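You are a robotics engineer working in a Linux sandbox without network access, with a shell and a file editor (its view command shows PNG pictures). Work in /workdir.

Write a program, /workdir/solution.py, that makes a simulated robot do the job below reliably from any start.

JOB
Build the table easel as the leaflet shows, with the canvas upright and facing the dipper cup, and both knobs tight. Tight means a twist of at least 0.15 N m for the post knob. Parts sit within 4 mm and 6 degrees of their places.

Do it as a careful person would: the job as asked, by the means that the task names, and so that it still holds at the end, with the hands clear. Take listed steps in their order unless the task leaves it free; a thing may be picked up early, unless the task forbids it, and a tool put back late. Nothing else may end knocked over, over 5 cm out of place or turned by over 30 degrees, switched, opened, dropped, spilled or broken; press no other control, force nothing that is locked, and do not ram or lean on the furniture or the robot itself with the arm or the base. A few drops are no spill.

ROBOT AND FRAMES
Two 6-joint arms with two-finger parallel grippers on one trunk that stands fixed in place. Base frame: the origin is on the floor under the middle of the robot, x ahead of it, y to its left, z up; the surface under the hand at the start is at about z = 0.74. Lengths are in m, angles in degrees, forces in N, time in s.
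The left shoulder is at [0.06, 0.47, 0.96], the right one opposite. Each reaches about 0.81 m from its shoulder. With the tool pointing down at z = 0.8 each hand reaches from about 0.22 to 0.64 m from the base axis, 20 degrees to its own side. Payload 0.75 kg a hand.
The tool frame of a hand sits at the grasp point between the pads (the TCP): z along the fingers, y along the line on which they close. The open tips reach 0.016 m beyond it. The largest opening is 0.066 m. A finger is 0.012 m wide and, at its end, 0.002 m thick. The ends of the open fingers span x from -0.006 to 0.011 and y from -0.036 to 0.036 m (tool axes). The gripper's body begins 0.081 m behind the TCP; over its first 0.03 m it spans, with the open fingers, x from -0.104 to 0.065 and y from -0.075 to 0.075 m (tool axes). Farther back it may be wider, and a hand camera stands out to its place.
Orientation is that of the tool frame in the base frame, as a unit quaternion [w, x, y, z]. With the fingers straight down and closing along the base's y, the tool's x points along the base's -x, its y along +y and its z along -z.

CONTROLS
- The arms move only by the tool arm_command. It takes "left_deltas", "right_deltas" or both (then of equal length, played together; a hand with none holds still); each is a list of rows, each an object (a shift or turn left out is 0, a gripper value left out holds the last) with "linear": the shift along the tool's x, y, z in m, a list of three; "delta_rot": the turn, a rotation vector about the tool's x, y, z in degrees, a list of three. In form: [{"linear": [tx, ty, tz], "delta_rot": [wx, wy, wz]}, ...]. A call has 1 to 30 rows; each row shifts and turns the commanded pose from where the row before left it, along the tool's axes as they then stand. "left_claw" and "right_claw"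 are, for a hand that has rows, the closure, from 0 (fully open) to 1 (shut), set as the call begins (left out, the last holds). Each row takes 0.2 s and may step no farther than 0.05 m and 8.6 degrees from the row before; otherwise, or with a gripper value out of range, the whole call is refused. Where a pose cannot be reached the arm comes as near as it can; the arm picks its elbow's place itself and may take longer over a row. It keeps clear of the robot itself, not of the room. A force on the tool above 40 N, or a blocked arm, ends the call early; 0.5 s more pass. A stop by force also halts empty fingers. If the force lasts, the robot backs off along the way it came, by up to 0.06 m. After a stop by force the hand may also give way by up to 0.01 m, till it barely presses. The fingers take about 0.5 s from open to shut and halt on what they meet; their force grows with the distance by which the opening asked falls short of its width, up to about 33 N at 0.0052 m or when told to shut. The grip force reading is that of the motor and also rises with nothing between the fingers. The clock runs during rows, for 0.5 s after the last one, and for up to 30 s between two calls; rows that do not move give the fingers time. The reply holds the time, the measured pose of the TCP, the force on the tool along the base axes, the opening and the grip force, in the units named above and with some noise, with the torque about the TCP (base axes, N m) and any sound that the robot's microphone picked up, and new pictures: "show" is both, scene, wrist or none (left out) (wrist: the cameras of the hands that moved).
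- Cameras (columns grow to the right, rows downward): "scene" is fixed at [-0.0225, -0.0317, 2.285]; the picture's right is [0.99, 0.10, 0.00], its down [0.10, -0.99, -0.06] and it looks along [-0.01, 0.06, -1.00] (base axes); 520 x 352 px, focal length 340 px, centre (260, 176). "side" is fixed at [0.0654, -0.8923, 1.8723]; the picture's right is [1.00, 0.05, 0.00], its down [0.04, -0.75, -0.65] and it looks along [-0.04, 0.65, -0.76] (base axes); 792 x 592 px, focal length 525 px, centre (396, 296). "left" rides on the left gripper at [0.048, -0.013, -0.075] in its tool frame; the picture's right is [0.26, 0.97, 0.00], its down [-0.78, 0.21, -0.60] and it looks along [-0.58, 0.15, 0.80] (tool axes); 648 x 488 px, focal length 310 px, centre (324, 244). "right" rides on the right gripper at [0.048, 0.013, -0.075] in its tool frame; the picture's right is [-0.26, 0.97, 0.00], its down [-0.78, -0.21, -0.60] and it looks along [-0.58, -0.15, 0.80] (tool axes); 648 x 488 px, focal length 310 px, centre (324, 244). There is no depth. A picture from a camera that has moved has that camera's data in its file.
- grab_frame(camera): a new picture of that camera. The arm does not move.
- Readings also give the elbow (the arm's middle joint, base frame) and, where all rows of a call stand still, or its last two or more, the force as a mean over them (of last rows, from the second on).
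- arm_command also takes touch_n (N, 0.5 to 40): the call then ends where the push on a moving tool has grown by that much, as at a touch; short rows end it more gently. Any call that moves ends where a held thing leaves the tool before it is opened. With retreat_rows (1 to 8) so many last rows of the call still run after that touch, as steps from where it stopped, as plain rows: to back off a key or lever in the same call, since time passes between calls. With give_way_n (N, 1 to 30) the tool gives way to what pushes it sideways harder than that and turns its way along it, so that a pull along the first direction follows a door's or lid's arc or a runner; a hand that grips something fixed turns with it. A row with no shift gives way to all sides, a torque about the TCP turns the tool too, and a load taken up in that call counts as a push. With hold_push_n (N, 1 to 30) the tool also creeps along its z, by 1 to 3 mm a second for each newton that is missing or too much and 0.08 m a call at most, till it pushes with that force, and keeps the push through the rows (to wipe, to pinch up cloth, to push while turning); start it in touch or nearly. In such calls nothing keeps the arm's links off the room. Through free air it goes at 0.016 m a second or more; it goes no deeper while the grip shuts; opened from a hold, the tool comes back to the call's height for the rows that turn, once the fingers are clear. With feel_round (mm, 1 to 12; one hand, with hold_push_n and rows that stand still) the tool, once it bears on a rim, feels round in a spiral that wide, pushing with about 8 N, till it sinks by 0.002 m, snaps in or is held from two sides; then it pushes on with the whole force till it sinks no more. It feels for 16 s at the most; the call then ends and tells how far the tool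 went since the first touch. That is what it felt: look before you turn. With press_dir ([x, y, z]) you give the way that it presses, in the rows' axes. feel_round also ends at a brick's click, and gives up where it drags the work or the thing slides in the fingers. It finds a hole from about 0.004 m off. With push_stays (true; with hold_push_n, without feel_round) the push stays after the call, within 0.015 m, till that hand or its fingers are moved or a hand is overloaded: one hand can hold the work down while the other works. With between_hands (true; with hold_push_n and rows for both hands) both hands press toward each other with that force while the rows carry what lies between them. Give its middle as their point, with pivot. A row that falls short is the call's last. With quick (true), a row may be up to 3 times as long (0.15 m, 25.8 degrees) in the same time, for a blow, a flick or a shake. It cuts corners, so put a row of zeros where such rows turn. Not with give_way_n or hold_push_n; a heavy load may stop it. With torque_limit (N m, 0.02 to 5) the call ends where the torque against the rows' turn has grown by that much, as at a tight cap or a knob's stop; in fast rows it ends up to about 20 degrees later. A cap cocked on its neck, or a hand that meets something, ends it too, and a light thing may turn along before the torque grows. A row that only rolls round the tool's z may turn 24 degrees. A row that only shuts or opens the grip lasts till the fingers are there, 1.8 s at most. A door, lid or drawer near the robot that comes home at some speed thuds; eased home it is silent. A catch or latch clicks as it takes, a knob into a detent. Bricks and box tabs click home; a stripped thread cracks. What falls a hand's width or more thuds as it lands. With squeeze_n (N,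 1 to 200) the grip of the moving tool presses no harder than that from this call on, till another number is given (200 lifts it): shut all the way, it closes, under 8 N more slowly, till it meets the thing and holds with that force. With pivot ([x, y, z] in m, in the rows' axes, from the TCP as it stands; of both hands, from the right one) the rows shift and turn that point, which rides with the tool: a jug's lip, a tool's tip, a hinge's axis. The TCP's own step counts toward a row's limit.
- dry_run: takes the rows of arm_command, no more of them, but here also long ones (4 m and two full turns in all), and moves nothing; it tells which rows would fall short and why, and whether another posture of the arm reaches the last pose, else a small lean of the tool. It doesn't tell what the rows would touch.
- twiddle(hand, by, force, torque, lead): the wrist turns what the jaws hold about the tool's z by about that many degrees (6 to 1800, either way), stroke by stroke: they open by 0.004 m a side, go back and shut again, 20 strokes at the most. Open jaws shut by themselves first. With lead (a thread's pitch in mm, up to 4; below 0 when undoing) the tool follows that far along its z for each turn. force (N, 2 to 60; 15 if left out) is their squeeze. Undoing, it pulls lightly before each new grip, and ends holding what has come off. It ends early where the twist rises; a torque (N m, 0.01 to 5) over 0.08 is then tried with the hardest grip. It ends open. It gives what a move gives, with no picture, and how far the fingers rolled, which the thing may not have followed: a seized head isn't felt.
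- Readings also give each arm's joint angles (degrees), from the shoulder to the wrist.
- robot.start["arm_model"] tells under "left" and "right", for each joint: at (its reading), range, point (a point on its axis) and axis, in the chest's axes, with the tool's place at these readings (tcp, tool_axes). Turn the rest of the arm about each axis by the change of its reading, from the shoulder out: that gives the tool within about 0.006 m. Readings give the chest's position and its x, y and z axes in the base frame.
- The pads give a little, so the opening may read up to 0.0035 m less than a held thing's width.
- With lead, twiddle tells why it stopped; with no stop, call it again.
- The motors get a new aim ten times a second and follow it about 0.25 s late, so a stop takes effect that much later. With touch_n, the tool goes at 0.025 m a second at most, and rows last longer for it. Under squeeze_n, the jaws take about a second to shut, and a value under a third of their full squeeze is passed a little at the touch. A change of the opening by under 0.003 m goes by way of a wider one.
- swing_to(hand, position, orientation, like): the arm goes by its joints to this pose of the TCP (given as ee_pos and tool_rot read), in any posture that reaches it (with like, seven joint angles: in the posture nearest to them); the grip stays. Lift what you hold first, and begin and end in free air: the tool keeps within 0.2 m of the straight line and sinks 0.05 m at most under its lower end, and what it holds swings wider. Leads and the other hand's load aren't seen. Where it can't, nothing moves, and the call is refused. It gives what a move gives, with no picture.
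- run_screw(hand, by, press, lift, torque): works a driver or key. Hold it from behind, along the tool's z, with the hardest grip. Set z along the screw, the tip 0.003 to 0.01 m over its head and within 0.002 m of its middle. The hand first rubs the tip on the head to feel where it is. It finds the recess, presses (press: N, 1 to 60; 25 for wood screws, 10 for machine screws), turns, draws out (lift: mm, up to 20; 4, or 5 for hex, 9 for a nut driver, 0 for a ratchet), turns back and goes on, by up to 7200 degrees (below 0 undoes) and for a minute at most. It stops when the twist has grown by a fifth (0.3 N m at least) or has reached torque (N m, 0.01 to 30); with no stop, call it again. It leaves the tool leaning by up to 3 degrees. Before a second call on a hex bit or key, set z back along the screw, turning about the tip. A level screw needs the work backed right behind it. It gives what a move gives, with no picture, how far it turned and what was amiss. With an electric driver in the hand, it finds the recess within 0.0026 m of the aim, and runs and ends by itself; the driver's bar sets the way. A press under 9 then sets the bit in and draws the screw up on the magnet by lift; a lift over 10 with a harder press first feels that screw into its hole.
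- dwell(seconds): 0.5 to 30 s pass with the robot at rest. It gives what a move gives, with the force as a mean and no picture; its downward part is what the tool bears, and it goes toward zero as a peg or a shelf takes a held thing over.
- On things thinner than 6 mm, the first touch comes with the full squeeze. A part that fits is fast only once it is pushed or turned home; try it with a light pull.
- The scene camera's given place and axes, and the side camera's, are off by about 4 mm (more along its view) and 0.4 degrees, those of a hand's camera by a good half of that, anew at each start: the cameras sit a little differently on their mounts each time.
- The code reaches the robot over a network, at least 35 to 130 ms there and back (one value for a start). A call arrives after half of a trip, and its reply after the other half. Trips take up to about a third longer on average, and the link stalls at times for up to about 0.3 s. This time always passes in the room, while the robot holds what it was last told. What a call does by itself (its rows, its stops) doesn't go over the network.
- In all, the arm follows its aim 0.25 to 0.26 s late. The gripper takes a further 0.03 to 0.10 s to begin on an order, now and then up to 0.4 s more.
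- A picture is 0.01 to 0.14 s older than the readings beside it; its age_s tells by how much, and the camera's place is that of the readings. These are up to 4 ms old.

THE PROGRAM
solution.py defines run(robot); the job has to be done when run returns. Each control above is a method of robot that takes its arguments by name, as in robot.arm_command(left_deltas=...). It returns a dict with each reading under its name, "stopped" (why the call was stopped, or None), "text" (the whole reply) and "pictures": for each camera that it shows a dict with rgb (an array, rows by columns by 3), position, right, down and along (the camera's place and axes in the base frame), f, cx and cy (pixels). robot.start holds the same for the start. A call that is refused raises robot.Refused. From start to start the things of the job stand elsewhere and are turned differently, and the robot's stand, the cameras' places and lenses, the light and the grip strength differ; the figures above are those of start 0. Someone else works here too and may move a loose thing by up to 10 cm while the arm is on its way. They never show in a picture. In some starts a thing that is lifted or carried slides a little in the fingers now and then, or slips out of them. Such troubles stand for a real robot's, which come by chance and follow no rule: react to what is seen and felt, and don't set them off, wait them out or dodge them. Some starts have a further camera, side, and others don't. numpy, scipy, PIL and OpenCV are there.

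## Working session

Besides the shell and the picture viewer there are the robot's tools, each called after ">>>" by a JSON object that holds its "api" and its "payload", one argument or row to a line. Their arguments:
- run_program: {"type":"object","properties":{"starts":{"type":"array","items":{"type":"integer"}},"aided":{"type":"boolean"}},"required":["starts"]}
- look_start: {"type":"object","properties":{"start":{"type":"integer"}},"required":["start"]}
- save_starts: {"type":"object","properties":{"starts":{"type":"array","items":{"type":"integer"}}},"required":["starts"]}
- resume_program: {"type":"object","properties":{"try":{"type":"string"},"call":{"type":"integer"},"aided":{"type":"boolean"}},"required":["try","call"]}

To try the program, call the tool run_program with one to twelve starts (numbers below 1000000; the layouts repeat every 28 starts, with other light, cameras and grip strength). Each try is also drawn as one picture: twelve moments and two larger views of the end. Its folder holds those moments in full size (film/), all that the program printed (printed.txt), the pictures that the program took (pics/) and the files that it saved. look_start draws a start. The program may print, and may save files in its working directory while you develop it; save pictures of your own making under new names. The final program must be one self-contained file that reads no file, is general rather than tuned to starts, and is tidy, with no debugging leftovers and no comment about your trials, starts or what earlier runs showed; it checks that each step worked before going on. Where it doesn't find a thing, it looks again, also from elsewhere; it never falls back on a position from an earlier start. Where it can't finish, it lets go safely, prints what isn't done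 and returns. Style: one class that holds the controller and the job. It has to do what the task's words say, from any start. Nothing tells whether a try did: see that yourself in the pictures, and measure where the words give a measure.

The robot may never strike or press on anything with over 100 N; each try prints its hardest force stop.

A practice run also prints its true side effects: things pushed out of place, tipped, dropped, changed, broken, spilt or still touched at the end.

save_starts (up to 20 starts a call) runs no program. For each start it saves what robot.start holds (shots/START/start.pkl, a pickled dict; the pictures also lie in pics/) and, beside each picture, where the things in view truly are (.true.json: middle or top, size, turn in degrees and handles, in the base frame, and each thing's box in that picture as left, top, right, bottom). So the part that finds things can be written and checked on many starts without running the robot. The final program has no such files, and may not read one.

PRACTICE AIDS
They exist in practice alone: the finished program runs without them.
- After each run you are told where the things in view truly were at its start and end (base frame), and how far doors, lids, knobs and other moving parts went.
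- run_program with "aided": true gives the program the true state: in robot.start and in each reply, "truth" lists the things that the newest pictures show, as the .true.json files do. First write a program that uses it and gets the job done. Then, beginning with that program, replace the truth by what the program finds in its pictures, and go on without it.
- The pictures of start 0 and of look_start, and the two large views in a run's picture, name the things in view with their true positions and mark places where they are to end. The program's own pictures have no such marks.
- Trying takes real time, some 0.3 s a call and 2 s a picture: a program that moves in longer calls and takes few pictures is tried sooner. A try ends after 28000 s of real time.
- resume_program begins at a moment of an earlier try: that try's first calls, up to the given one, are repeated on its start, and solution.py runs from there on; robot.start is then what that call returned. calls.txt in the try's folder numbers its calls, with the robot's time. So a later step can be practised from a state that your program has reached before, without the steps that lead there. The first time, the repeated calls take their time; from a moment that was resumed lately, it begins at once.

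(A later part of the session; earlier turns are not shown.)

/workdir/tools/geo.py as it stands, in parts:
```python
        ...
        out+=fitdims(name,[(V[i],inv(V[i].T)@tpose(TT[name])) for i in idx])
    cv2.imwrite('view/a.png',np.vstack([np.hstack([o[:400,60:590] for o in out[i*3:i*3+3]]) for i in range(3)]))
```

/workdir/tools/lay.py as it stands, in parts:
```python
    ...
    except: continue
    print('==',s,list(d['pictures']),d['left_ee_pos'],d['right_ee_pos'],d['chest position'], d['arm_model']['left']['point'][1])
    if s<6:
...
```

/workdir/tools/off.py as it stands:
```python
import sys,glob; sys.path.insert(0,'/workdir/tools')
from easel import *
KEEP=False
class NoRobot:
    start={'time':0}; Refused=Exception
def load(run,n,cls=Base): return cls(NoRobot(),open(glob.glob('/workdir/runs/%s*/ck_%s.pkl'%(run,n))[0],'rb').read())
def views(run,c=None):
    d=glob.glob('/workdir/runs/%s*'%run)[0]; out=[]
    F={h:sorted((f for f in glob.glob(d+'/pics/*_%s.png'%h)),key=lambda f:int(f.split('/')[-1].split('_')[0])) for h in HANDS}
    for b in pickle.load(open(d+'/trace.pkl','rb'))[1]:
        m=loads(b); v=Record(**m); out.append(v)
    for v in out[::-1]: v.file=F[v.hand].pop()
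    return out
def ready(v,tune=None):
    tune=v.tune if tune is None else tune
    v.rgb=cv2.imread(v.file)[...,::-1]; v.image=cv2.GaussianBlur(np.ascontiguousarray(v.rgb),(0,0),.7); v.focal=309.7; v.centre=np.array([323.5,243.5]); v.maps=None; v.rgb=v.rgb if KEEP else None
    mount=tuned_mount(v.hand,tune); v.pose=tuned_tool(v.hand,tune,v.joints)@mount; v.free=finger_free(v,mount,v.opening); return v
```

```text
real 2319 s cpu 153

start 3: the program ran to its end; ended at 1566 s after 862 calls; force stops 0; side effects: none; picture: runs/036_start3/film.png
truly, at the start (base frame, m): easel foot middle [0.57, 0.024, 0.759], turned -84.0 degrees; easel post middle [0.59, 0.298, 0.851], turned -84.0 degrees; square collar middle [0.508, 0.336, 0.753], turned -13.0 degrees; easel post middle [0.598, 0.228, 0.851], turned -84.0 degrees; square collar middle [0.371, 0.13, 0.753], turned 59.0 degrees; grooved ledge middle [0.379, 0.313, 0.748], turned 61.0 degrees; landscape canvas middle [0.589, -0.217, 0.791], turned -72.0 degrees; clamp bar middle [0.322, -0.292, 0.748], turned -71.0 degrees; head rail middle [0.418, -0.178, 0.746], turned 93.0 degrees; dipper cup middle [0.388, -0.034, 0.754], turned -76.0 degrees; post knob middle [0.305, -0.09, 0.748], turned 98.0 degrees; post knob middle [0.664, -0.225, 0.748], turned 2.0 degrees; post holder middle [0.594, 0.263, 0.753], turned -84.0 degrees
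truly, at the end (base frame, m): easel foot middle [0.344, 0.005, 0.759], turned -91.0 degrees; easel post middle [0.366, 0.084, 0.855], turned 178.0 degrees; square collar middle [0.366, 0.085, 0.791], turned -91.0 degrees; easel post middle [0.365, -0.075, 0.855], turned 178.0 degrees; square collar middle [0.365, -0.076, 0.791], turned 89.0 degrees; grooved ledge middle [0.355, 0.005, 0.812], turned -91.0 degrees; landscape canvas middle [0.365, 0.005, 0.86], turned -91.0 degrees; clamp bar middle [0.365, 0.005, 0.909], turned 89.0 degrees; head rail middle [0.366, 0.004, 0.942], turned 90.0 degrees; dipper cup middle [0.297, 0.006, 0.77], turned 96.0 degrees; post knob middle [0.366, 0.084, 0.956], turned -86.0 degrees; post knob middle [0.365, -0.075, 0.956], turned -103.0 degrees
 ,  28.  ],
       [ -7.6 ,   7.6 , -19.  ,  19.  ,   0.  ,  28.  ]]), balls=array([[-11.4 ,   0.  ,   7.6 ,   7.6 ],
       [-11.4 ,   0.  ,  14.  ,   7.6 ],
       [-11.4 ,   0.  ,  20.4 ,   7.6 ],
       [  0.  ,   0.  ,   7.6 ,   7.6 ],
       [  0.  ,   0.  ,  14.  ,   7.6 ],
       [  0.  ,   0.  ,  20.4 ,   7.6 ],
       [ 11.4 ,   0.  ,   7.6 ,   7.6 ],
       [ 11.4 ,   0.  ,  14.  ,   7.6 ],
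       [ 11.4 ,   0.  ,  20.4 ,   7.6 ],
       [ -0.25,  -0.25,  14.  ,  14.  ],
       [  0.  , -11.4 ,   7.6 ,   7.6 ],
       [  0.  , -11.4 ,  14.  ,   7.6 ],
       [  0.  , -11.4 ,  20.4 ,   7.6 ],
       [  0.  ,   0.  ,   7.6 ,   7.6 ],
       [  0.  ,   0.  ,  14.  ,   7.6 ],
       [  0.  ,   0.  ,  20.4 ,   7.6 ],
       [  0.  ,  11.4 ,   7.6 ,   7.6 ],
       [  0.  ,  11.4 ,  14.  ,   7.6 ],
       [  0.  ,  11.4 ,  20.4 ,   7.6 ]]), solids=array([[-18.05,  18.05,  -4.94,   4.94,   0.  ,  28.  ],
       [-13.3 ,  13.3 , -13.3 ,  13.3 ,   0.  ,  28.  ],
       [ -4.94,   4.94, -18.05,  18.05,   0.  ,  28.  ]]), middle=array([ 0.,  0., 14.]), size=array([38., 38., 28.]), period=15), pose=array([[ -1.  ,  -0.02,  -0.  , 298.86],
       [  0.02,  -1.  ,   0.  ,   3.41],
       [ -0.  ,   0.  ,   1.  , 752.94],
       [  0.  ,   0.  ,   0.  ,   1.  ]]), seat=None, support=np.float64(0.3687481923017979), merit=np.float64(0.6913640875723749), shown=np.float64(47.64312832343077), doubt=array([[ 0.23,  0.03,  0.05, -0.01, -0.06, -0.01],
       [ 0.03,  0.22,  0.03,  0.06,  0.01,  0.02],
       [ 0.05,  0.03,  0.31, -0.01, -0.01, -0.  ],
       [-0.01,  0.06, -0.01,  0.17, -0.01, -0.01],
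       [-0.06,  0.01, -0.01, -0.01,  0.19, -0.  ],
       [-0.01,  0.02, -0.  , -0.01, -0.  ,  2.2 ]])))

During handling of the above exception, another exception occurred:

Traceback (most recent call last):
  File "solution.py", line 1954, in build
    if not step.part: s.persist(functools.partial(s.advance,step),8,step.kind)
                      ~~~~~~~~~^^^^^^^^^^^^^^^^^^^^^^^^^^^^^^^^^^^^^^^^^^^^^^^
  File "solution.py", line 1745, in persist
    self.seek(lost)
    ~~~~~~~~~^^^^^^
  File "solution.py", line 1906, in seek
    try: EaselBuilder.seek(s,lost)
         ~~~~~~~~~~~~~~~~~^^^^^^^^
  File "solution.py", line 1261, in seek
    raise RuntimeError(f"the {lost.kind} was not found again")
RuntimeError: the cup was not found again
Stopped: the cup was not found again.
[862 1566s] CK withdraw cpu 176
Not done: cup.
[862 1566s] CK end cpu 176
real 2410 s cpu 176

start 4: the program ran to its end; ended at 1516 s after 797 calls; force stops 0; side effects: none; picture: runs/036_start4/film.png
truly, at the start (base frame, m): easel foot middle [0.416, 0.017, 0.759], turned -93.0 degrees; easel post middle [0.436, 0.312, 0.851], turned -96.0 degrees; square collar middle [0.525, 0.222, 0.753], turned 107.0 degrees; easel post middle [0.429, 0.242, 0.851], turned -96.0 degrees; square collar middle [0.256, 0.269, 0.753], turned -84.0 degrees; grooved ledge middle [0.531, 0.395, 0.748], turned -176.0 degrees; landscape canvas middle [0.382, -0.222, 0.791], turned -104.0 degrees; clamp bar middle [0.286, -0.305, 0.748], turned 86.0 degrees; head rail middle [0.221, -0.195, 0.746], turned -87.0 degrees; dipper cup middle [0.286, 0.15, 0.754], turned -8.0 degrees; post knob middle [0.55, -0.196, 0.748], turned 68.0 degrees; post knob middle [0.283, 0.03, 0.748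], turned -137.0 degrees; post holder middle [0.433, 0.277, 0.753], turned -96.0 degrees; canvas rest middle [0.382, -0.222, 0.748], turned -104.0 degrees
truly, at the end (base frame, m): easel foot middle [0.346, -0.004, 0.759], turned -89.0 degrees; easel post middle [0.367, 0.076, 0.855], turned 89.0 degrees; square collar middle [0.369, -0.083, 0.791], turned 1.0 degrees; easel post middle [0.369, -0.083, 0.855], turned 179.0 degrees; square collar middle [0.367, 0.077, 0.791], turned 91.0 degrees; grooved ledge middle [0.358, -0.003, 0.812], turned -89.0 degrees; landscape canvas middle [0.369, -0.003, 0.86], turned -89.0 degrees; clamp bar middle [0.368, -0.003, 0.909], turned -89.0 degrees; head rail middle [0.368, -0.003, 0.942], turned 91.0 degrees; dipper cup middle [0.302, -0.005, 0.766], turned -12.0 degrees; post knob middle [0.369, -0.083, 0.956], turned -23.0 degrees; post knob middle [0.367, 0.076, 0.956], turned -70.0 degrees; manikin forearm middle [0.395, -0.56, 0.784], turned -90.0 degrees
.67/5 post 0.63/6 knob 0.00/0 knob 0.82/51 
[679 1274s]   hold [-0.1  0.  -0.3  1.6  0.  -0. ] 2
[679 1274s]   h 5.7 [0.3 0.6 0. ] [2.4, 2.1, 6.9]
[679 1274s]   LOWER knob True
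[680 1281s]   wind 300 0.00 24.2 1 tz 0.04
[684 1291s]   settled in 1 [-0.   0.4  0.2]
[686 1299s]   wind 300 0.00 24.2 1 tz 0.00
[690 1308s]   settled in 1 [-0.   0.1  0.5]
[692 1315s]   wind 300 0.00 23.9 1 tz 0.02
[696 1325s]   settled in 1 [0.1 0.8 0.4]
[698 1333s]   wind 300 0.00 24.3 1 tz 0.02
[702 1343s]   settled in 1 [-0.2 -0.4 -0.7]
[704 1350s]   wind 300 0.00 24.2 1 tz 0.03
[709 1362s]   settled in 2 [ 0.6 -0.7  0.4]
[711 1370s]   wind 300 0.00 24.0 1 tz -0.02
[718 1388s]   settled in 4 [ 0.1  0.2 -0.1]
[736 1407s]   wind 305 0.06 24.2 17 tz 0.01
[740 1416s]   settled in 1 [ 0.5 -0.5  0.7]
[756 1434s]   wind 91 0.24 24.2 15 tz 0.18
[759 1438s]   foot 0.4 -0.4 0.4 -0.3 -0.1 0.3 | foot 0.81/64 post 0.03/0 post 0.00/0 knob 0.83/110 SEAT -0.0 0.0 0.6 0.0 0.1 0.2
[759 1438s] calib 30 med 1.5 max 3.8 [3.8 1. ]
[759 1438s] CK step cup rss 256 cpu 134
[759 1438s] take cup left cost 28 tilt 30 [285. 150. 741.] final
[767 1453s]   locate cup [-1.4  0.2  0.1 -7.9] sup 0.72/49 err 2/2
[771 1462s]   settled in 2 [-0.7  0.5 -0.3]
[772 1463s]   grip 36.2 32.7 [ 0.1 -0.6 -0.2  0.1 -0.2  0.1]
[776 1478s]   foot 0.6 0.4 0.2 0.4 0.1 0.0 | foot 0.78/85 post 0.00/0 post 0.78/7 knob 0.00/0 cup 0.86/35 
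[776 1478s]   hold [ 2.7  0.8 -0.6  0.1 -1.1 -0. ] 1
[779 1482s]   foot 0.3 -0.6 -0.2 -0.4 0.0 0.2 | foot 0.78/73 post 0.00/0 post 0.74/6 knob 0.00/0 cup 0.79/35 
[779 1482s]   hold [ 0.7  0.3 -0.8  0.1  0.5  0. ] 1
[783 1494s]   settled in 4 [ 0.  -0.7 -0.8  0.  -0.7 -0.8]
[784 1496s]   h 1.5 [1.5 1.  0. ] [1.1, -0.7, 1.8]
[785 1497s]   foot 0.0 -0.2 0.2 0.1 0.2 0.2 | foot 0.78/62 post 0.00/0 post 0.70/5 knob 0.00/0 cup 0.87/26 
[785 1497s]   hold [-0.5 -0.2  0.7  0.2 -0.6 -0. ] 1
[785 1497s]   h 1.9 [1.1 1.2 0. ] [-0.5, 0.4, 2.4]
[786 1498s]   h 0.2 [1.5 0.5 0. ] [-3.0, 9.6, 4.7]
[787 1499s]   foot -0.2 -0.3 0.3 -0.1 -0.0 -0.1 | foot 0.74/60 post 0.00/0 post 0.69/4 knob 0.00/0 cup 0.88/26 
[787 1499s]   hold [-0.3 -0.1  0.1 -0.1  0.1 -0. ] 1
[787 1499s]   h 0.0 [ 1.6  0.2 -0. ] [-3.1, 9.8, 5.0]
[787 1499s]   LOWER cup True
[790 1505s]   foot -0.0 0.6 0.3 0.2 -0.1 0.1 | foot 0.75/83 post 0.00/0 post 0.86/13 cup 0.80/42 SEAT -0.2 -0.2 0.1 0.1 -0.2 0.1
[790 1505s] calib 31 med 1.6 max 3.8 [1.  2.3]
[790 1505s] CK withdraw cpu 150
The easel is built.
[796 1516s] CK end cpu 151
real 2277 s cpu 151

start 5: the program ran to its end; ended at 1378 s after 759 calls; force stops 0; side effects: none; picture: runs/036_start5/film.png
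truly, at the start (base frame, m): easel foot middle [0.411, 0.011, 0.759], turned 178.0 degrees; easel post middle [0.656, 0.217, 0.851], turned -81.0 degrees; square collar middle [0.595, 0.016, 0.753], turned -18.0 degrees; easel post middle [0.667, 0.148, 0.851], turned -81.0 degrees; square collar middle [0.249, 0.198, 0.753], turned 64.0 degrees; grooved ledge middle [0.464, 0.375, 0.748], turned -89.0 degrees; landscape canvas middle [0.44, -0.276, 0.791], turned -109.0 degrees; clamp bar middle [0.511, -0.115, 0.748], turned 178.0 degrees; head rail middle [0.352, -0.324, 0.746], turned -91.0 degrees; dipper cup middle [0.341, 0.161, 0.754], turned -79.0 degrees; post knob middle [0.247, 0.048, 0.748], turned -54.0 degrees; post knob middle [0.536, -0.2, 0.748], turned 110.0 degrees; canvas rest middle [0.44, -0.276, 0.748], turned -109.0 degrees
truly, at the end (base frame, m): easel foot middle [0.346, -0.001, 0.759], turned -92.0 degrees; easel post middle [0.366, -0.082, 0.855], turned 177.0 degrees; square collar middle [0.366, -0.082, 0.791], turned -2.0 degrees; easel post middle [0.37, 0.079, 0.855], turned 178.0 degrees; square collar middle [0.37, 0.078, 0.791], turned 179.0 degrees; grooved ledge middle [0.358, -0.001, 0.812], turned -92.0 degrees; landscape canvas middle [0.368, -0.002, 0.86], turned -92.0 degrees; clamp bar middle [0.368, -0.002, 0.909], turned -92.0 degrees; head rail middle [0.368, -0.002, 0.942], turned 88.0 degrees; dipper cup middle [0.302, 0.0, 0.766], turned 0.0 degrees; post knob middle [0.37, 0.079, 0.956], turned -154.0 degrees; post knob middle [0.366, -0.082, 0.956], turned -79.0 degrees
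/6 knob 0.00/0 knob 0.78/68 
[635 1137s]   hold [ 0.1 -0.1 -0.5  0.1  1.4 -0. ] 2
[635 1137s]   h 5.7 [-0.1  0.5  0. ] [2.8, 2.7, 8.7]
[635 1137s]   LOWER knob True
[636 1144s]   wind 300 0.00 24.3 1 tz 0.02
[640 1153s]   settled in 1 [-0.2 -0.5  0.7]
[642 1161s]   wind 300 0.00 24.6 1 tz 0.01
[648 1176s]   settled in 3 [-0.2  0.4  0.2]
[650 1183s]   wind 300 0.00 24.2 1 tz 0.04
[654 1192s]   settled in 1 [0.  0.2 0.7]
[656 1200s]   wind 300 0.00 24.6 1 tz 0.03
[660 1210s]   settled in 1 [ 0.3 -0.6  0.5]
[662 1217s]   wind 300 0.00 24.5 1 tz 0.06
[666 1227s]   settled in 1 [ 0.3 -0.4  0.6]
[668 1234s]   wind 300 0.00 24.3 1 tz 0.03
[675 1252s]   settled in 4 [-0.6 -0.4 -0.8]
[693 1271s]   wind 306 0.04 24.5 17 tz 0.03
[697 1280s]   settled in 1 [-0.3 -0.3 -1.4]
[715 1299s]   wind 90 0.24 24.4 17 tz 0.18
[718 1303s]   foot -0.7 -0.1 0.3 -0.1 0.1 -0.2 | foot 0.76/64 post 0.07/0 post 0.00/0 knob 0.74/112 SEAT -0.1 -0.1 0.2 -0.1 -0.0 0.1
[718 1303s] calib 29 med 1.3 max 3.3 [3.3 1.1]
[718 1303s] CK step cup rss 256 cpu 127
[718 1303s] take cup left cost 28 tilt 30 [346. 160. 740.] final
[726 1317s]   locate cup [-2.  -1.6 -0.2 -0. ] sup 0.63/56 err 4/1
[729 1322s]   settled in 1 [ 0.7 -0.4  0.4]
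[730 1324s]   grip 36.8 20.8 [ 1.5 -0.8 -0.  -0.1  0.1  0.2]
[739 1343s]   foot 0.3 0.7 0.5 0.1 0.2 0.1 | foot 0.79/184 post 0.30/1 post 0.68/21 knob 0.00/0 cup 0.59/46 
[739 1343s]   hold [ 0.5  1.5  0.4  1.1 -0.6  0. ] 2
[742 1347s]   foot 0.3 -0.4 -0.2 0.1 -0.0 -0.1 | foot 0.78/149 post 0.24/1 post 0.66/22 knob 0.00/0 cup 0.76/55 
[742 1347s]   hold [ 0.   0.6  0.3 -0.2  0.5 -0. ] 2
[744 1354s]   settled in 2 [ 0.2 -0.2  0.5  0.2 -0.2  0.5]
[745 1356s]   h 1.3 [0.1 0.9 0. ] [-1.7, 1.1, 1.9]
[746 1356s]   foot 0.1 -0.3 -0.1 -0.2 -0.1 -0.2 | foot 0.75/133 post 0.18/0 post 0.29/19 knob 0.00/0 cup 0.81/41 
[746 1356s]   hold [ 0.2  0.7  0.2  0.1 -0.   0. ] 2
[746 1356s]   h 1.1 [-0.3  0.9  0. ] [-0.7, 2.5, 1.6]
[747 1358s]   h 0.5 [0.2 0.3 0. ] [-1.7, 3.0, 6.7]
[748 1359s]   foot 0.2 -0.2 0.0 0.0 -0.0 0.0 | foot 0.72/134 post 0.19/0 post 0.24/19 knob 0.00/0 cup 0.83/41 
[748 1359s]   hold [ 0.2  0.2  0.   0.5 -0.   0. ] 2
[748 1359s]   h 0.5 [0.4 0.6 0. ] [-2.0, 4.7, 5.9]
[748 1359s]   LOWER cup True
[751 1365s]   foot -0.6 0.7 0.3 0.0 0.0 0.1 | foot 0.82/169 post 0.19/0 post 0.75/19 cup 0.78/87 SEAT 0.1 -0.2 0.1 0.1 0.3 -0.3
[751 1365s] calib 31 med 1.3 max 3.3 [1.7 1.6]
[751 1365s] CK withdraw cpu 141
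The easel is built.
[759 1378s] CK end cpu 142
real 2149 s cpu 142
```

```bash
cd /workdir; sort -k3 -n /tmp/mem.log | head -2; cat > lg <<'E'
#!/bin/bash
# lg RUN START [from-call] [to-call]
awk -v a=${3:-0} -v b=${4:-99999} '{ if (match($0,/^\[[0-9]+ [0-9]+s\]/)) {n=substr($1,2)+0; ok=1} else ok=($0 ~ /STOPPED|Looking|Stopped|Not done|built|truth |Error|Refused|^real/) ; if (ok && n>=a && n<=b) print substr($0,1,200)}' runs/$1_start$2/printed.txt
E
chmod +x lg; ./lg 036 6 80; grep -h -E "STOPPED|Looking" runs/036_*/printed.txt /dev/null -H | cut -c1-220
```

```text
01:41:54 2549 1438 14.83
01:42:24 2525 1461 15.79
[85 125s] calib 16 med 1.0 max 2.0 [1. 1.]
[85 125s] find holder [507. 211. 739.] 112 m 0.20 s 0.61 err 3/1
[85 125s] posts ['0.59', '0.60']
[85 125s] find canvas [ 614. -336.  746.] -54 m 0.46 s 0.82 err 2/0
[85 125s] find ledge [350. 261. 743.] 78 m 0.60 s 0.87 err 3/0
[85 125s] find rail [ 330. -235.  740.] 88 m 0.63 s 0.94 err 1/0
[85 125s] find clamp [ 444. -314.  741.] 81 m 0.68 s 0.94 err 1/0
[85 125s] find collar [330. -76. 741.] 50 m 0.70 s 0.96 err 1/0
[85 125s] find collar [645. -25. 740.] 1 m 0.69 s 0.93 err 2/0
[85 125s] find cup [381.  86. 741.] 14 m 0.63 s 0.87 err 2/1
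[85 125s] find leaflet [ 810. -121.  740.] -91 m 0.30 s 0.80 err 5/0
[85 125s] find knob [ 581. -231.  740.] 7 m 0.54 s 0.93 err 1/7
[85 125s] find knob [ 522. -433.  740.] 0 m 0.44 s 0.91 err 1/2
[85 125s] CK surveyed cpu 39
[85 125s] site [340.   0.] -105.00000000000001
[85 125s] CK step post rss 267 cpu 41
[85 125s] CK prepare cpu 41
[85 125s] take collar right cost 30 tilt 52 [330. -76. 741.] [ 275. -175.]
[91 162s]   locate collar [-0.1  0.  -0.6 -0.5] sup 0.85/69 err 1/1
[94 169s]   settled in 1 [ 0.2 -0.   1.7]
[95 171s]   grip 24.5 32.7 [ 0.8  1.   1.4  0.3  0.1 -0.2]
[103 184s]   locate collar [-1.   1.1  0.5 -0.1] sup 0.92/67 err 1/1
[103 184s] CK prepare cpu 48
[103 184s] take knob right cost 44 tilt -30 [ 581. -231.  740.] [250. 100.]
[109 200s]   locate knob [ 0.7 -0.8  0.3 -0.6] sup 0.94/41 err 2/7
[112 206s]   settled in 1 [ 0.4 -0.2  0.4]
[113 208s]   grip 24.5 33.4 [ 1.9  0.8  1.4 -0.  -0.5 -0. ]
[125 227s]   locate knob [-0.  0.  0.  0.] sup 0.30/46 err 3/6
Looking again: the knob is not where it was.
[125 227s] CK seek knob cpu 58
[125 227s]   at [250. 100. 740.]
[138 241s] find knob [ 433. -168.  740.] -0 m 0.06 s 0.50 err 113/5
[160 267s] find knob [ 187. -336.  740.] -0 m 0.10 s 0.57 err 349/2
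    truth post knob [0.522, -0.432, 0.748] 133.0 0 [0.74, 0.756] 
    truth post knob [0.11, 0.125, 0.054] -24.0 0 [0.046, 0.062] 
    raise LookupError(f"the {thing.kind} is not where it was", thing)
LookupError: ('the knob is not where it was', namespace(kind='knob', shape=namespace(points=array([[ 12.49,   1.98,  16.  ],
    raise RuntimeError(f"the {lost.kind} was not found again")
RuntimeError: the knob was not found again
Stopped: the knob was not found again.
[160 267s] CK withdraw cpu 61
Not done: post, post, collar, collar, ledge, canvas, clamp, rail, knob, knob, cup.
[160 267s] CK end cpu 61
real 521 s cpu 61
runs/036_start1/printed.txt:   STOPPED 593 arm_command stopped in row 19 (left hand): the torque grew by the amount asked; the commanded pose is now the measured one
runs/036_start11/printed.txt:Looking again: the clamp is not where it was.
runs/036_start20/printed.txt:   STOPPED 127 swing_to stopped (left hand): the force on the tool passed its limit at 40 N (the readings are from after the stop); the commanded pose is now the measured one
runs/036_start3/printed.txt:Looking again: the rail is not where it was.
runs/036_start3/printed.txt:Looking again: the cup is not on its seat.
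runs/036_start6/printed.txt:Looking again: the knob is not where it was.
```

View /workdir/runs/036_start6/film.png

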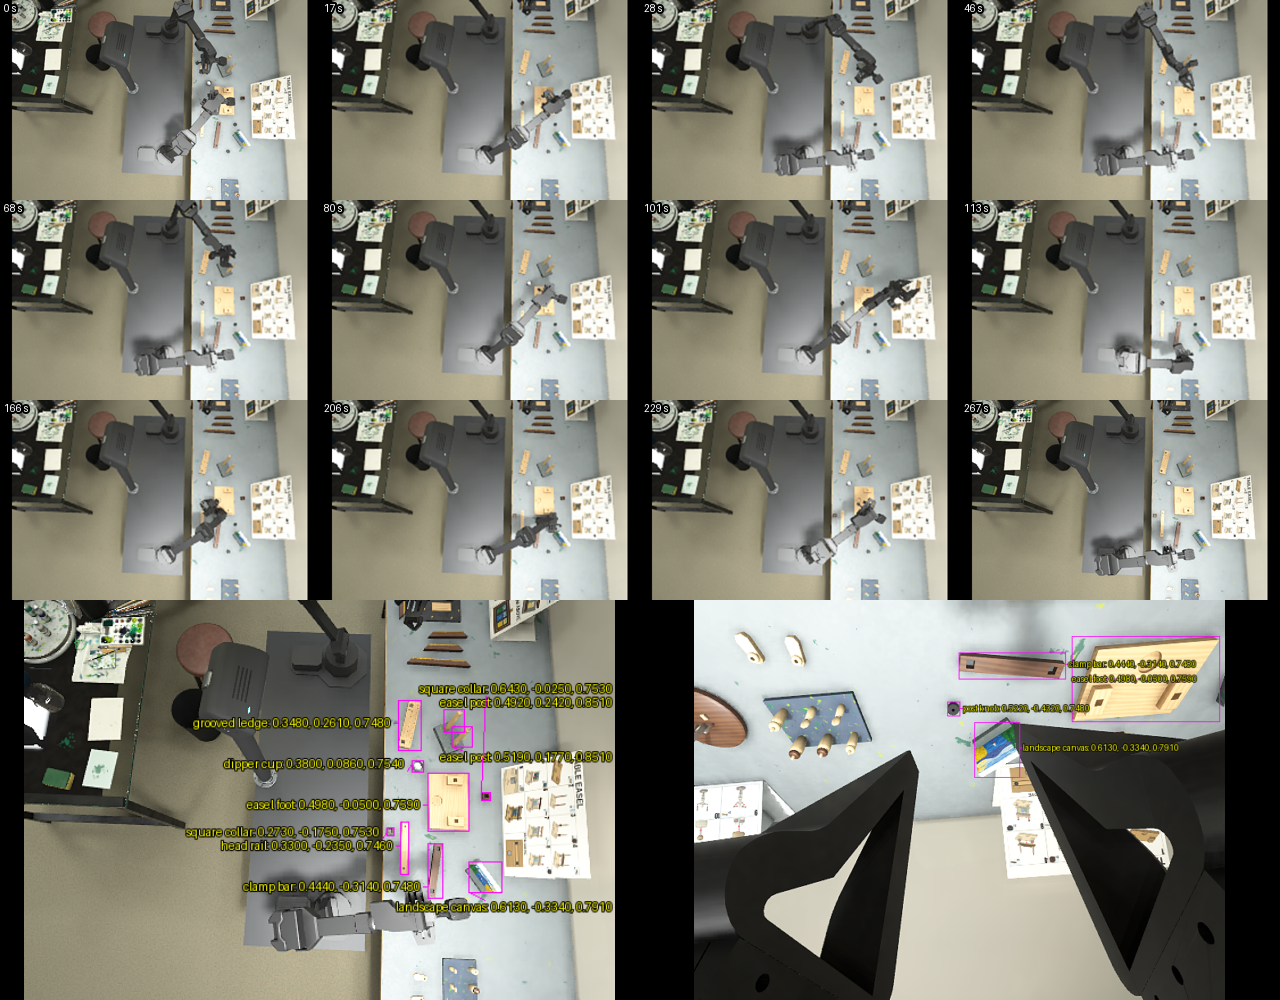

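```bash
cd /workdir; ls shots | tr '\n' ' '; cat tools/lay.py | head -30; cat > /tmp/a9.py <<'E'
from off import *
from lay import truth
import json
out=[]
xs,ys=np.meshgrid(np.arange(100,420,2.),np.arange(620,-620,-2.))
for k in range(28):
    f=glob.glob('/workdir/shots/%d/start.pkl'%k)
    if not f: out.append(np.zeros(xs.shape+(3,),np.uint8)); continue
    p=pickle.load(open(f[0],'rb'))['pictures']['scene']
    P=np.dstack([xs,ys,0*xs+740])/1000-p['position']; z=P@p['along']
    im=cv2.remap(np.ascontiguousarray(p['rgb'][...,::-1]),(P@p['right']/z*p['f']+p['cx']-.5).astype('f'),(P@p['down']/z*p['f']+p['cy']-.5).astype('f'),cv2.INTER_CUBIC)
    for x in (150,200,250,300): im[::12,(x-100)//2]=(0,0,255)
    cv2.putText(im,str(k),(2,14),0,.5,(0,255,255),2); out.append(im[:,:125])
cv2.imwrite('view/a.png',np.vstack([np.hstack(out[:14]),np.hstack(out[14:])]))
E
./py /tmp/a9.py
```

```text
0 1 10 11 12 13 14 15 16 17 18 19 2 20 21 22 23 24 25 26 27 3 4 5 6 7 8 9 import json,glob,pickle,sys
import numpy as np
def truth(s):
    T={}
    out=[]
    for f in glob.glob(f'/workdir/shots/{s}/pics/*.true.json'):
        for t in json.load(open(f))['things']:
            k=(t['name'],tuple(t['centre']))
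            if k not in T: T[k]=t
    return list(T.values())
if __name__=='__main__':
  for s in range(28):
    try: d=pickle.load(open(f'/workdir/shots/{s}/start.pkl','rb'))
    except: continue
    print('==',s,list(d['pictures']),d['left_ee_pos'],d['right_ee_pos'],d['chest position'], d['arm_model']['left']['point'][1])
    if s<6:
      for t in sorted(truth(s),key=lambda t:t['name']): print('   ',t['name'],t['centre'],t['size'],t['yaw'],t['tilt'], {k:v for k,v in t.items() if k not in('name','centre','size','yaw','tilt','box')})
```

View /workdir/view/a.png

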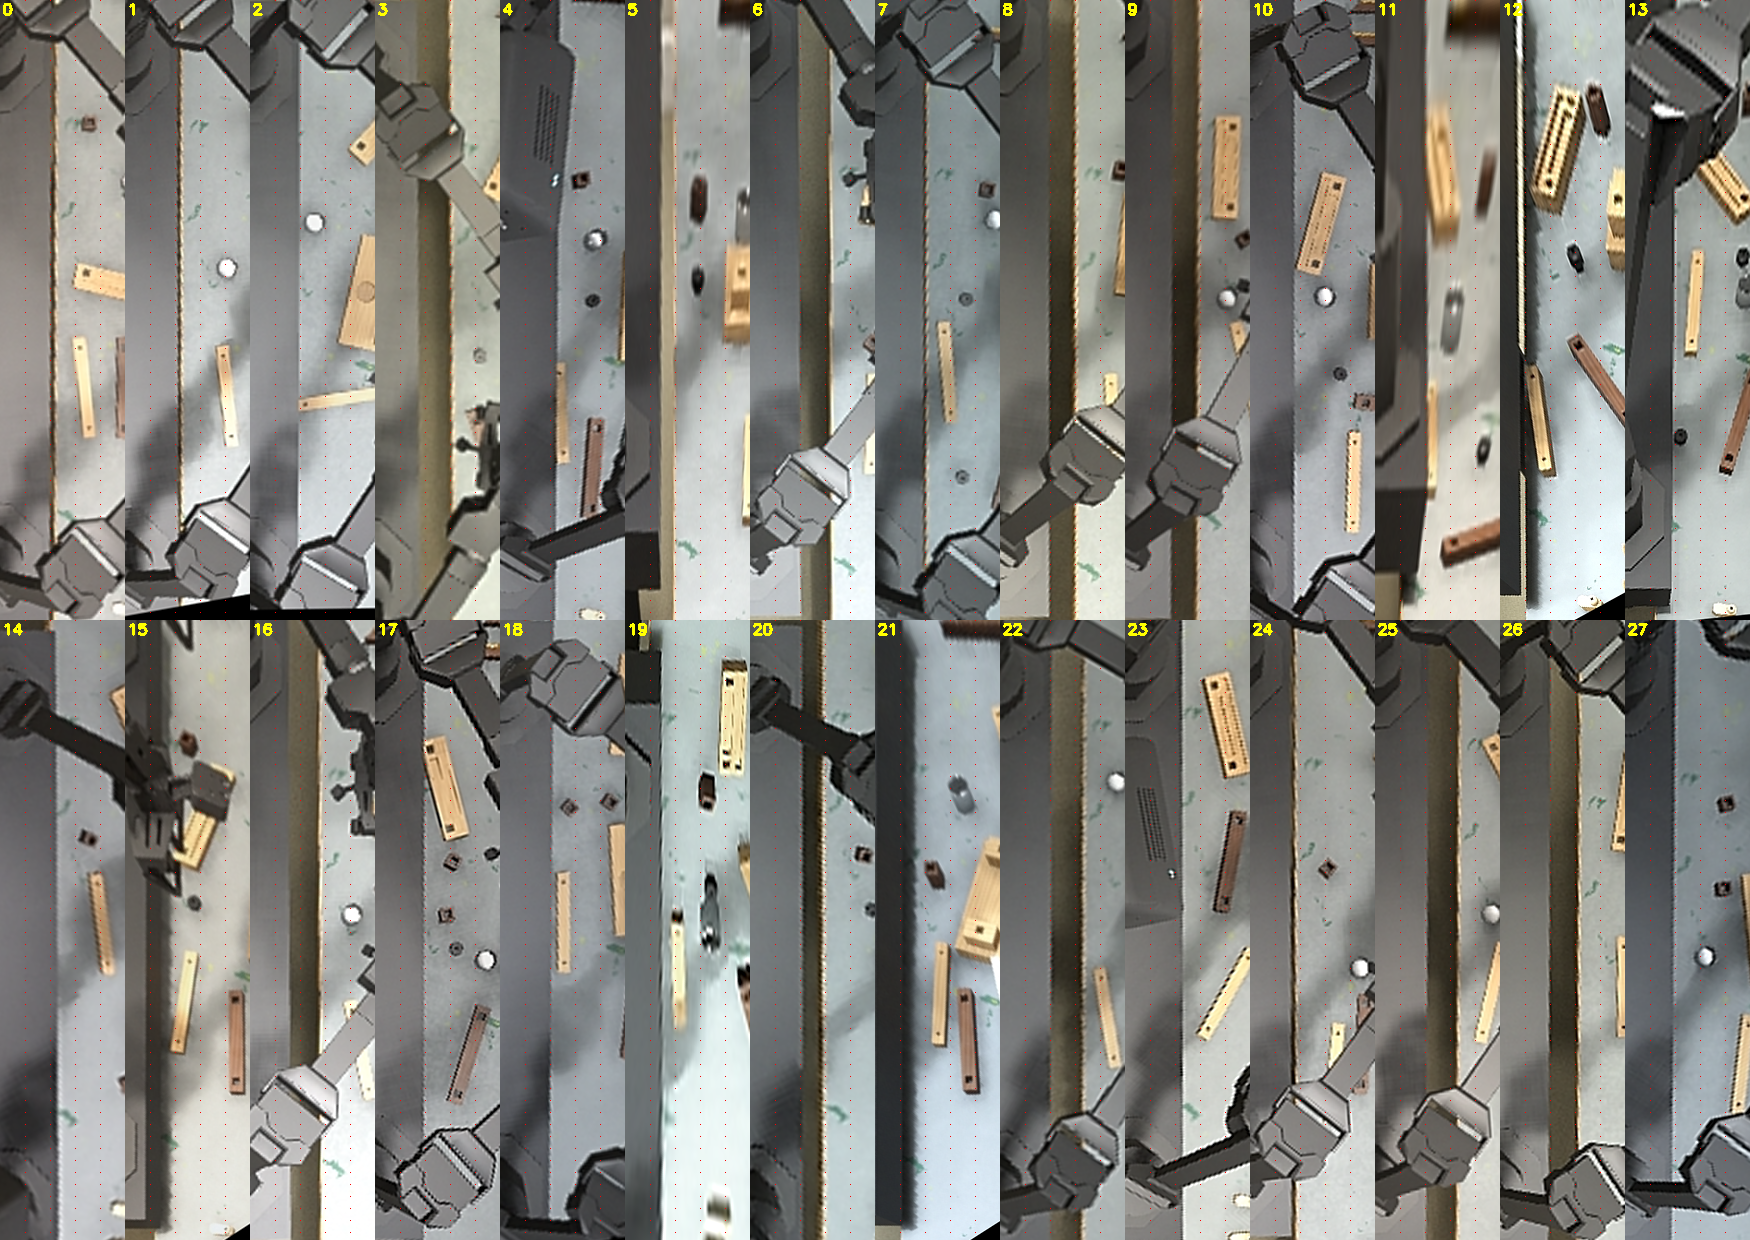

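```bash
cd /workdir; ./lg 036 24 290 | tail -75; echo; ./lg 036 20 100 140; echo; ./lg 036 11 405 | tail -14
```

```text
[301 563s]   h 1.3 [ 0.4 -0.7  0. ] [-2.0, 3.7, 6.9]
[302 564s]   foot 0.4 -0.3 -0.0 -0.2 -0.0 -0.1 | foot 0.86/222 post 0.54/4 post 0.58/48 
[302 564s]   hold [-1.7  0.1  0.2 -0.   0.1  0. ] 2
[302 564s]   h 1.3 [ 0.4 -1.9 -0. ] [-2.5, 3.4, 7.6]
[302 564s]   LOWER post True
[305 569s]   foot -0.1 0.2 0.2 -0.1 -0.1 0.0 | foot 0.91/238 post 0.57/31 post 0.79/88 SEAT 0.0 -0.2 0.5 0.3 0.1 0.5
[305 569s] calib 23 med 1.3 max 2.2 [1.6 2.2]
[305 569s] CK step collar rss 258 cpu 86
[305 569s] take collar left cost 7 tilt 54 [276. 200. 741.] final
[318 590s]   locate collar [ 2.6  0.6 -1.2  0.1] sup 0.86/68 err 10/1
[323 602s]   settled in 3 [-0.6  0.  -0.1]
[324 604s]   grip 24.9 28.5 [-1.6 -0.9 -0.6  0.1  0.1 -0. ]
[335 622s]   foot 1.9 0.2 -0.7 -0.0 0.0 -0.0 | foot 0.92/124 post 0.78/52 post 0.82/107 collar 0.86/91 
[335 622s]   hold [ 0.7  0.1  0.8 -0.3 -0.6  0.2] 2
[338 626s]   foot -0.2 0.2 0.2 -0.1 -0.0 0.0 | foot 0.90/124 post 0.78/52 post 0.88/61 collar 0.90/90 
[338 626s]   hold [-0.2  0.   0.   0.1  0.2  0. ] 2
[340 632s]   settled in 2 [ 0.2 -0.1 -0.   0.2 -0.1 -0. ]
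[341 634s]   h 151.1 [ 0.5 -0.7 -0. ] [-0.3, -0.9, 1.9]
[342 634s]   foot -0.2 0.0 0.2 0.0 0.0 -0.1 | foot 0.91/124 post 0.76/52 post 0.82/24 collar 0.87/90 
[342 634s]   hold [-0.1 -0.   0.1  0.1  0.2  0.1] 2
[342 634s]   h 150.8 [ 0.3 -0.5  0. ] [-0.1, -0.4, 0.8]
[343 637s]   h 122.4 [ 0.  -0.3  0. ] [0.4, -0.5, 1.6]
[344 639s]   h 90.8 [-0.6 -0.2  0. ] [0.7, -0.4, 1.3]
[345 641s]   h 58.9 [-0.6 -0.7  0. ] [0.0, 0.2, 0.8]
[346 643s]   h 29.9 [-0.3  0.1  0. ] [-1.3, 4.1, 1.8]
[347 645s]   h 0.6 [0.2 0.2 0. ] [-3.7, 9.2, 8.8]
[348 645s]   foot -0.9 -0.7 -0.1 -0.2 0.3 0.1 | foot 0.89/143 post 0.77/52 post 0.79/72 collar 0.92/57 
[348 645s]   hold [ 0.4 -0.1  0.1 -0.1  0.6 -0.1] 2
[348 645s]   h 0.5 [ 0.5 -0.1 -0.2] [-4.5, 9.0, 8.3]
[348 645s]   LOWER collar True
[351 651s]   foot 0.1 0.3 -0.1 0.3 -0.2 0.1 | foot 0.90/174 post 0.76/53 post 0.82/101 collar 0.76/95 SEAT -0.4 0.1 0.2 -0.0 0.1 0.7
[351 651s] calib 25 med 1.3 max 2.2 [0.7 0.9]
[351 651s] CK step collar rss 258 cpu 94
[351 651s] take collar left cost 27 tilt 48 [426. 173. 741.] final
[359 664s]   locate collar [-0.5 -0.4 -0.9  0.3] sup 0.96/72 err 8/0
[362 671s]   settled in 1 [-0.2 -0.5  1.1]
[363 672s]   grip 25.2 27.5 [ 0.5 -1.5  1.5 -0.6 -0.4  0.1]
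[372 688s]   foot 1.3 0.2 -0.6 -0.1 0.0 -0.1 | foot 0.92/101 post 0.79/114 post 0.70/50 collar 0.91/36 collar 0.84/98 
[372 688s]   hold [-1.9  0.1 -0.9  0.5  0.7  0.4] 2
[375 691s]   foot -0.5 0.5 0.2 0.0 -0.0 0.1 | foot 0.93/95 post 0.72/40 post 0.71/49 collar 0.92/26 collar 0.87/104 
[375 691s]   hold [ 0.3 -0.  -0.  -0.2 -0.5 -0.1] 2
[379 703s]   settled in 4 [0.3 1.1 0.9 0.3 1.1 0.9]
[380 705s]   h 151.8 [-0.1 -0.1  0.1] [-0.5, 1.3, 0.5]
[381 706s]   foot 0.1 0.0 0.7 -0.0 0.0 0.0 | foot 0.95/94 post 0.84/27 post 0.76/50 collar 0.93/28 collar 0.81/115 
[381 706s]   hold [ 1.  -0.  -2.1  0.3 -3.3 -0.2] 2
[381 706s]   h 149.0 [ 0.6 -0.   0. ] [-0.8, 0.3, 1.4]
[382 708s]   h 121.3 [-1.9 -1.1  0. ] [0.4, -1.3, 1.4]
[383 710s]   h 92.9 [-0.5 -1.5  0. ] [-0.1, -0.4, 1.9]
[384 712s]   h 59.6 [-0.4  0.2  0. ] [-0.9, 0.4, 1.7]
[385 714s]   h 31.2 [ 0.6 -0.6 -0. ] [-0.6, -0.4, 1.4]
[386 716s]   h 17.9 [ 3.3 -4.6 -0. ] [-4.8, 9.5, 13.3]
[386 716s]   RUB 2.5
[387 722s]   h 17.3 [ 3.4 -4.8 -0. ] [-7.2, 15.7, 15.3]
[387 722s]   RUB 5
[389 729s]   foot 3.6 -0.6 -1.0 -0.1 0.1 0.4 | foot 0.85/116 post 0.50/71 post 0.72/51 collar 0.88/28 collar 0.79/60 
[389 729s]   hold [-0.7 -0.   1.  -0.  -1.1 -0.4] 2
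[389 729s]   h 19.7 [ 2.2 -0.6  0.1] [-1.4, -1.6, 6.0]
[389 729s]   LOWER collar False
[391 737s]   foot 2.2 -0.8 2.6 0.2 -0.3 0.1 | foot 0.94/98 post 0.33/35 post 0.70/51 collar 0.92/31 collar 0.76/99 
[391 737s]   hold [ 0.3  0.1 -0.3  0.3  0.9  0.1] 2
[395 748s]   settled in 4 [-0.7  0.9 -1.3 -0.7  0.9 -1.3]
[396 750s]   h 154.1 [-0.3 -0.5 -0.2] [0.3, -4.3, -1.0]
[397 751s]   foot -1.6 0.1 -1.8 0.0 0.3 -0.2 | foot 0.95/98 post 0.47/20 post 0.71/51 collar 0.94/34 collar 0.70/111 
[397 751s]   hold [-0.2 -0.1  0.5 -0.  -1.5  0.1] 2
[397 751s]   h 156.9 [-1.4 -1.  -0. ] [1.9, -3.3, -0.1]
[397 751s]   LOWER collar False
[399 753s]   foot 0.0 -0.4 1.6 -0.1 -0.2 0.1 | foot 0.95/97 post 0.34/27 post 0.78/49 collar 0.92/22 collar 0.61/111 
[399 753s]   hold [ 3.6  0.2 -5.7 -0.8 15.1  0.1] 2
Refused: row 1 steps farther than a row can; nothing moved
Stopped: row 1 steps farther than a row can; nothing moved.
[399 753s] CK withdraw cpu 102
Not done: collar, ledge, canvas, clamp, rail, knob, knob, cup.
[407 766s] CK end cpu 102
real 1116 s cpu 102

[102 191s]   settled in 2 [0.6 0.1 0.1]
[103 192s]   grip 24.7 32.4 [ 1.1 -0.8 -0.4  0.  -0.4  0.1]
[111 206s]   locate collar [-1.5  0.4  0.4  0.4] sup 0.92/64 err 3/0
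[111 206s] CK prepare cpu 48
[111 206s] take clamp left cost 182 tilt -29 [641.  58. 740.] [300. 325.]
[118 218s]   locate clamp [-0.9 -0.6  0.3 -0.1] sup 0.88/49 err 2/0
[124 233s]   settled in 4 [2.1 1.3 4.3]
[125 234s]   grip 29.3 33.2 [ 4.2 -1.8  1.3 -0.5 -0.8  0.2]
   STOPPED 127 swing_to stopped (left hand): the force on the tool passed its limit at 40 N (the readings are from after the stop); the commanded pose is now the measured one
[136 253s]   locate clamp [ 0.2 -0.4  0.   0.6] sup 0.80/48 err 2/0
[136 253s] CK prepare cpu 51
[136 253s] take rail right cost 81 tilt -40 [ 634. -182.  741.] [ 400. -150.]

[429 785s] CK seek clamp cpu 108
[429 785s]   at [ 320. -485.  740.]
[440 796s] find clamp [ 414. -499.  739.] 20 m 0.01 s 0.18 err 89/2
[462 826s] find clamp [367. 125. 740.] 3 m 0.01 s 0.18 err 616/15
    truth clamp bar [0.267, -0.56, 0.748] -161.0 0 [0.74, 0.756] 
    raise LookupError(f"the {thing.kind} is not where it was", thing)
LookupError: ('the clamp is not where it was', namespace(kind='clamp', shape=namespace(points=array([[-100.  ,   11.2 ,    0.  ],
    raise RuntimeError(f"the {lost.kind} was not found again")
RuntimeError: the clamp was not found again
Stopped: the clamp was not found again.
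[462 826s] CK withdraw cpu 115
Not done: clamp, rail, knob, knob, cup.
[462 826s] CK end cpu 115
real 1191 s cpu 115
```

```bash
cd /workdir; cat st; ./st 036_start24 381 389 391 397; ./lg 036 20 85 103
```

```text
#!/usr/bin/env python3
import cv2,numpy as np,glob,sys,os
d=glob.glob('/workdir/runs/%s*'%sys.argv[1])[0]
if len(sys.argv)==2: print(sorted(os.path.basename(f)[4:-4] for f in glob.glob(d+'/dbg_*'))); sys.exit()
ims=[cv2.imread(glob.glob(d+'/dbg_*%s.jpg'%n.zfill(3))[0]) for n in sys.argv[2:]]
T=[im[:,i:i+648] for im in ims for i in range(0,im.shape[1],648)]
if len(T)%2: T.append(0*T[0])
cv2.imwrite('/workdir/view/a.png',np.vstack([np.hstack(T[i:i+2]) for i in range(0,len(T),2)]))
[93 144s] calib 16 med 1.1 max 1.8 [1.3 0.6]
[93 144s] find holder [567. 354. 739.] 97 m 0.25 s 0.69 err 1/1
[93 144s] posts ['0.73', '0.82']
[93 144s] find canvas [ 564. -105.  745.] 86 m 0.62 s 0.90 err 2/180
[93 144s] find ledge [437. 358. 741.] 91 m 0.71 s 0.94 err 1/0
[93 144s] find rail [ 634. -182.  741.] 91 m 0.64 s 0.97 err 2/0
[93 144s] find clamp [641.  58. 740.] 87 m 0.73 s 0.95 err 1/0
[93 144s] find collar [326. 149. 741.] 78 m 0.74 s 0.96 err 2/0
[93 144s] find collar [706. 440. 739.] 37 m 0.58 s 0.94 err 1/1
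[93 144s] find cup [467. -85. 739.] 16 m 0.68 s 0.91 err 1/0
[93 144s] find leaflet [ 798. -111.  740.] -96 m 0.36 s 0.87 err 4/0
[93 144s] find knob [343.  40. 740.] 0 m 0.66 s 0.98 err 1/3
[93 144s] find knob [ 458. -226.  741.] 0 m 0.57 s 0.95 err 2/3
[93 144s] CK surveyed cpu 43
[93 144s] site [340.   0.] -90.0
[93 144s] CK step post rss 267 cpu 44
[93 144s] CK prepare cpu 44
[93 144s] take collar left cost 38 tilt 54 [326. 149. 741.] [250. 200.]
[98 181s]   locate collar [-1.2 -0.3 -0.4 -0.3] sup 0.96/66 err 2/1
[102 191s]   settled in 2 [0.6 0.1 0.1]
[103 192s]   grip 24.7 32.4 [ 1.1 -0.8 -0.4  0.  -0.4  0.1]
```

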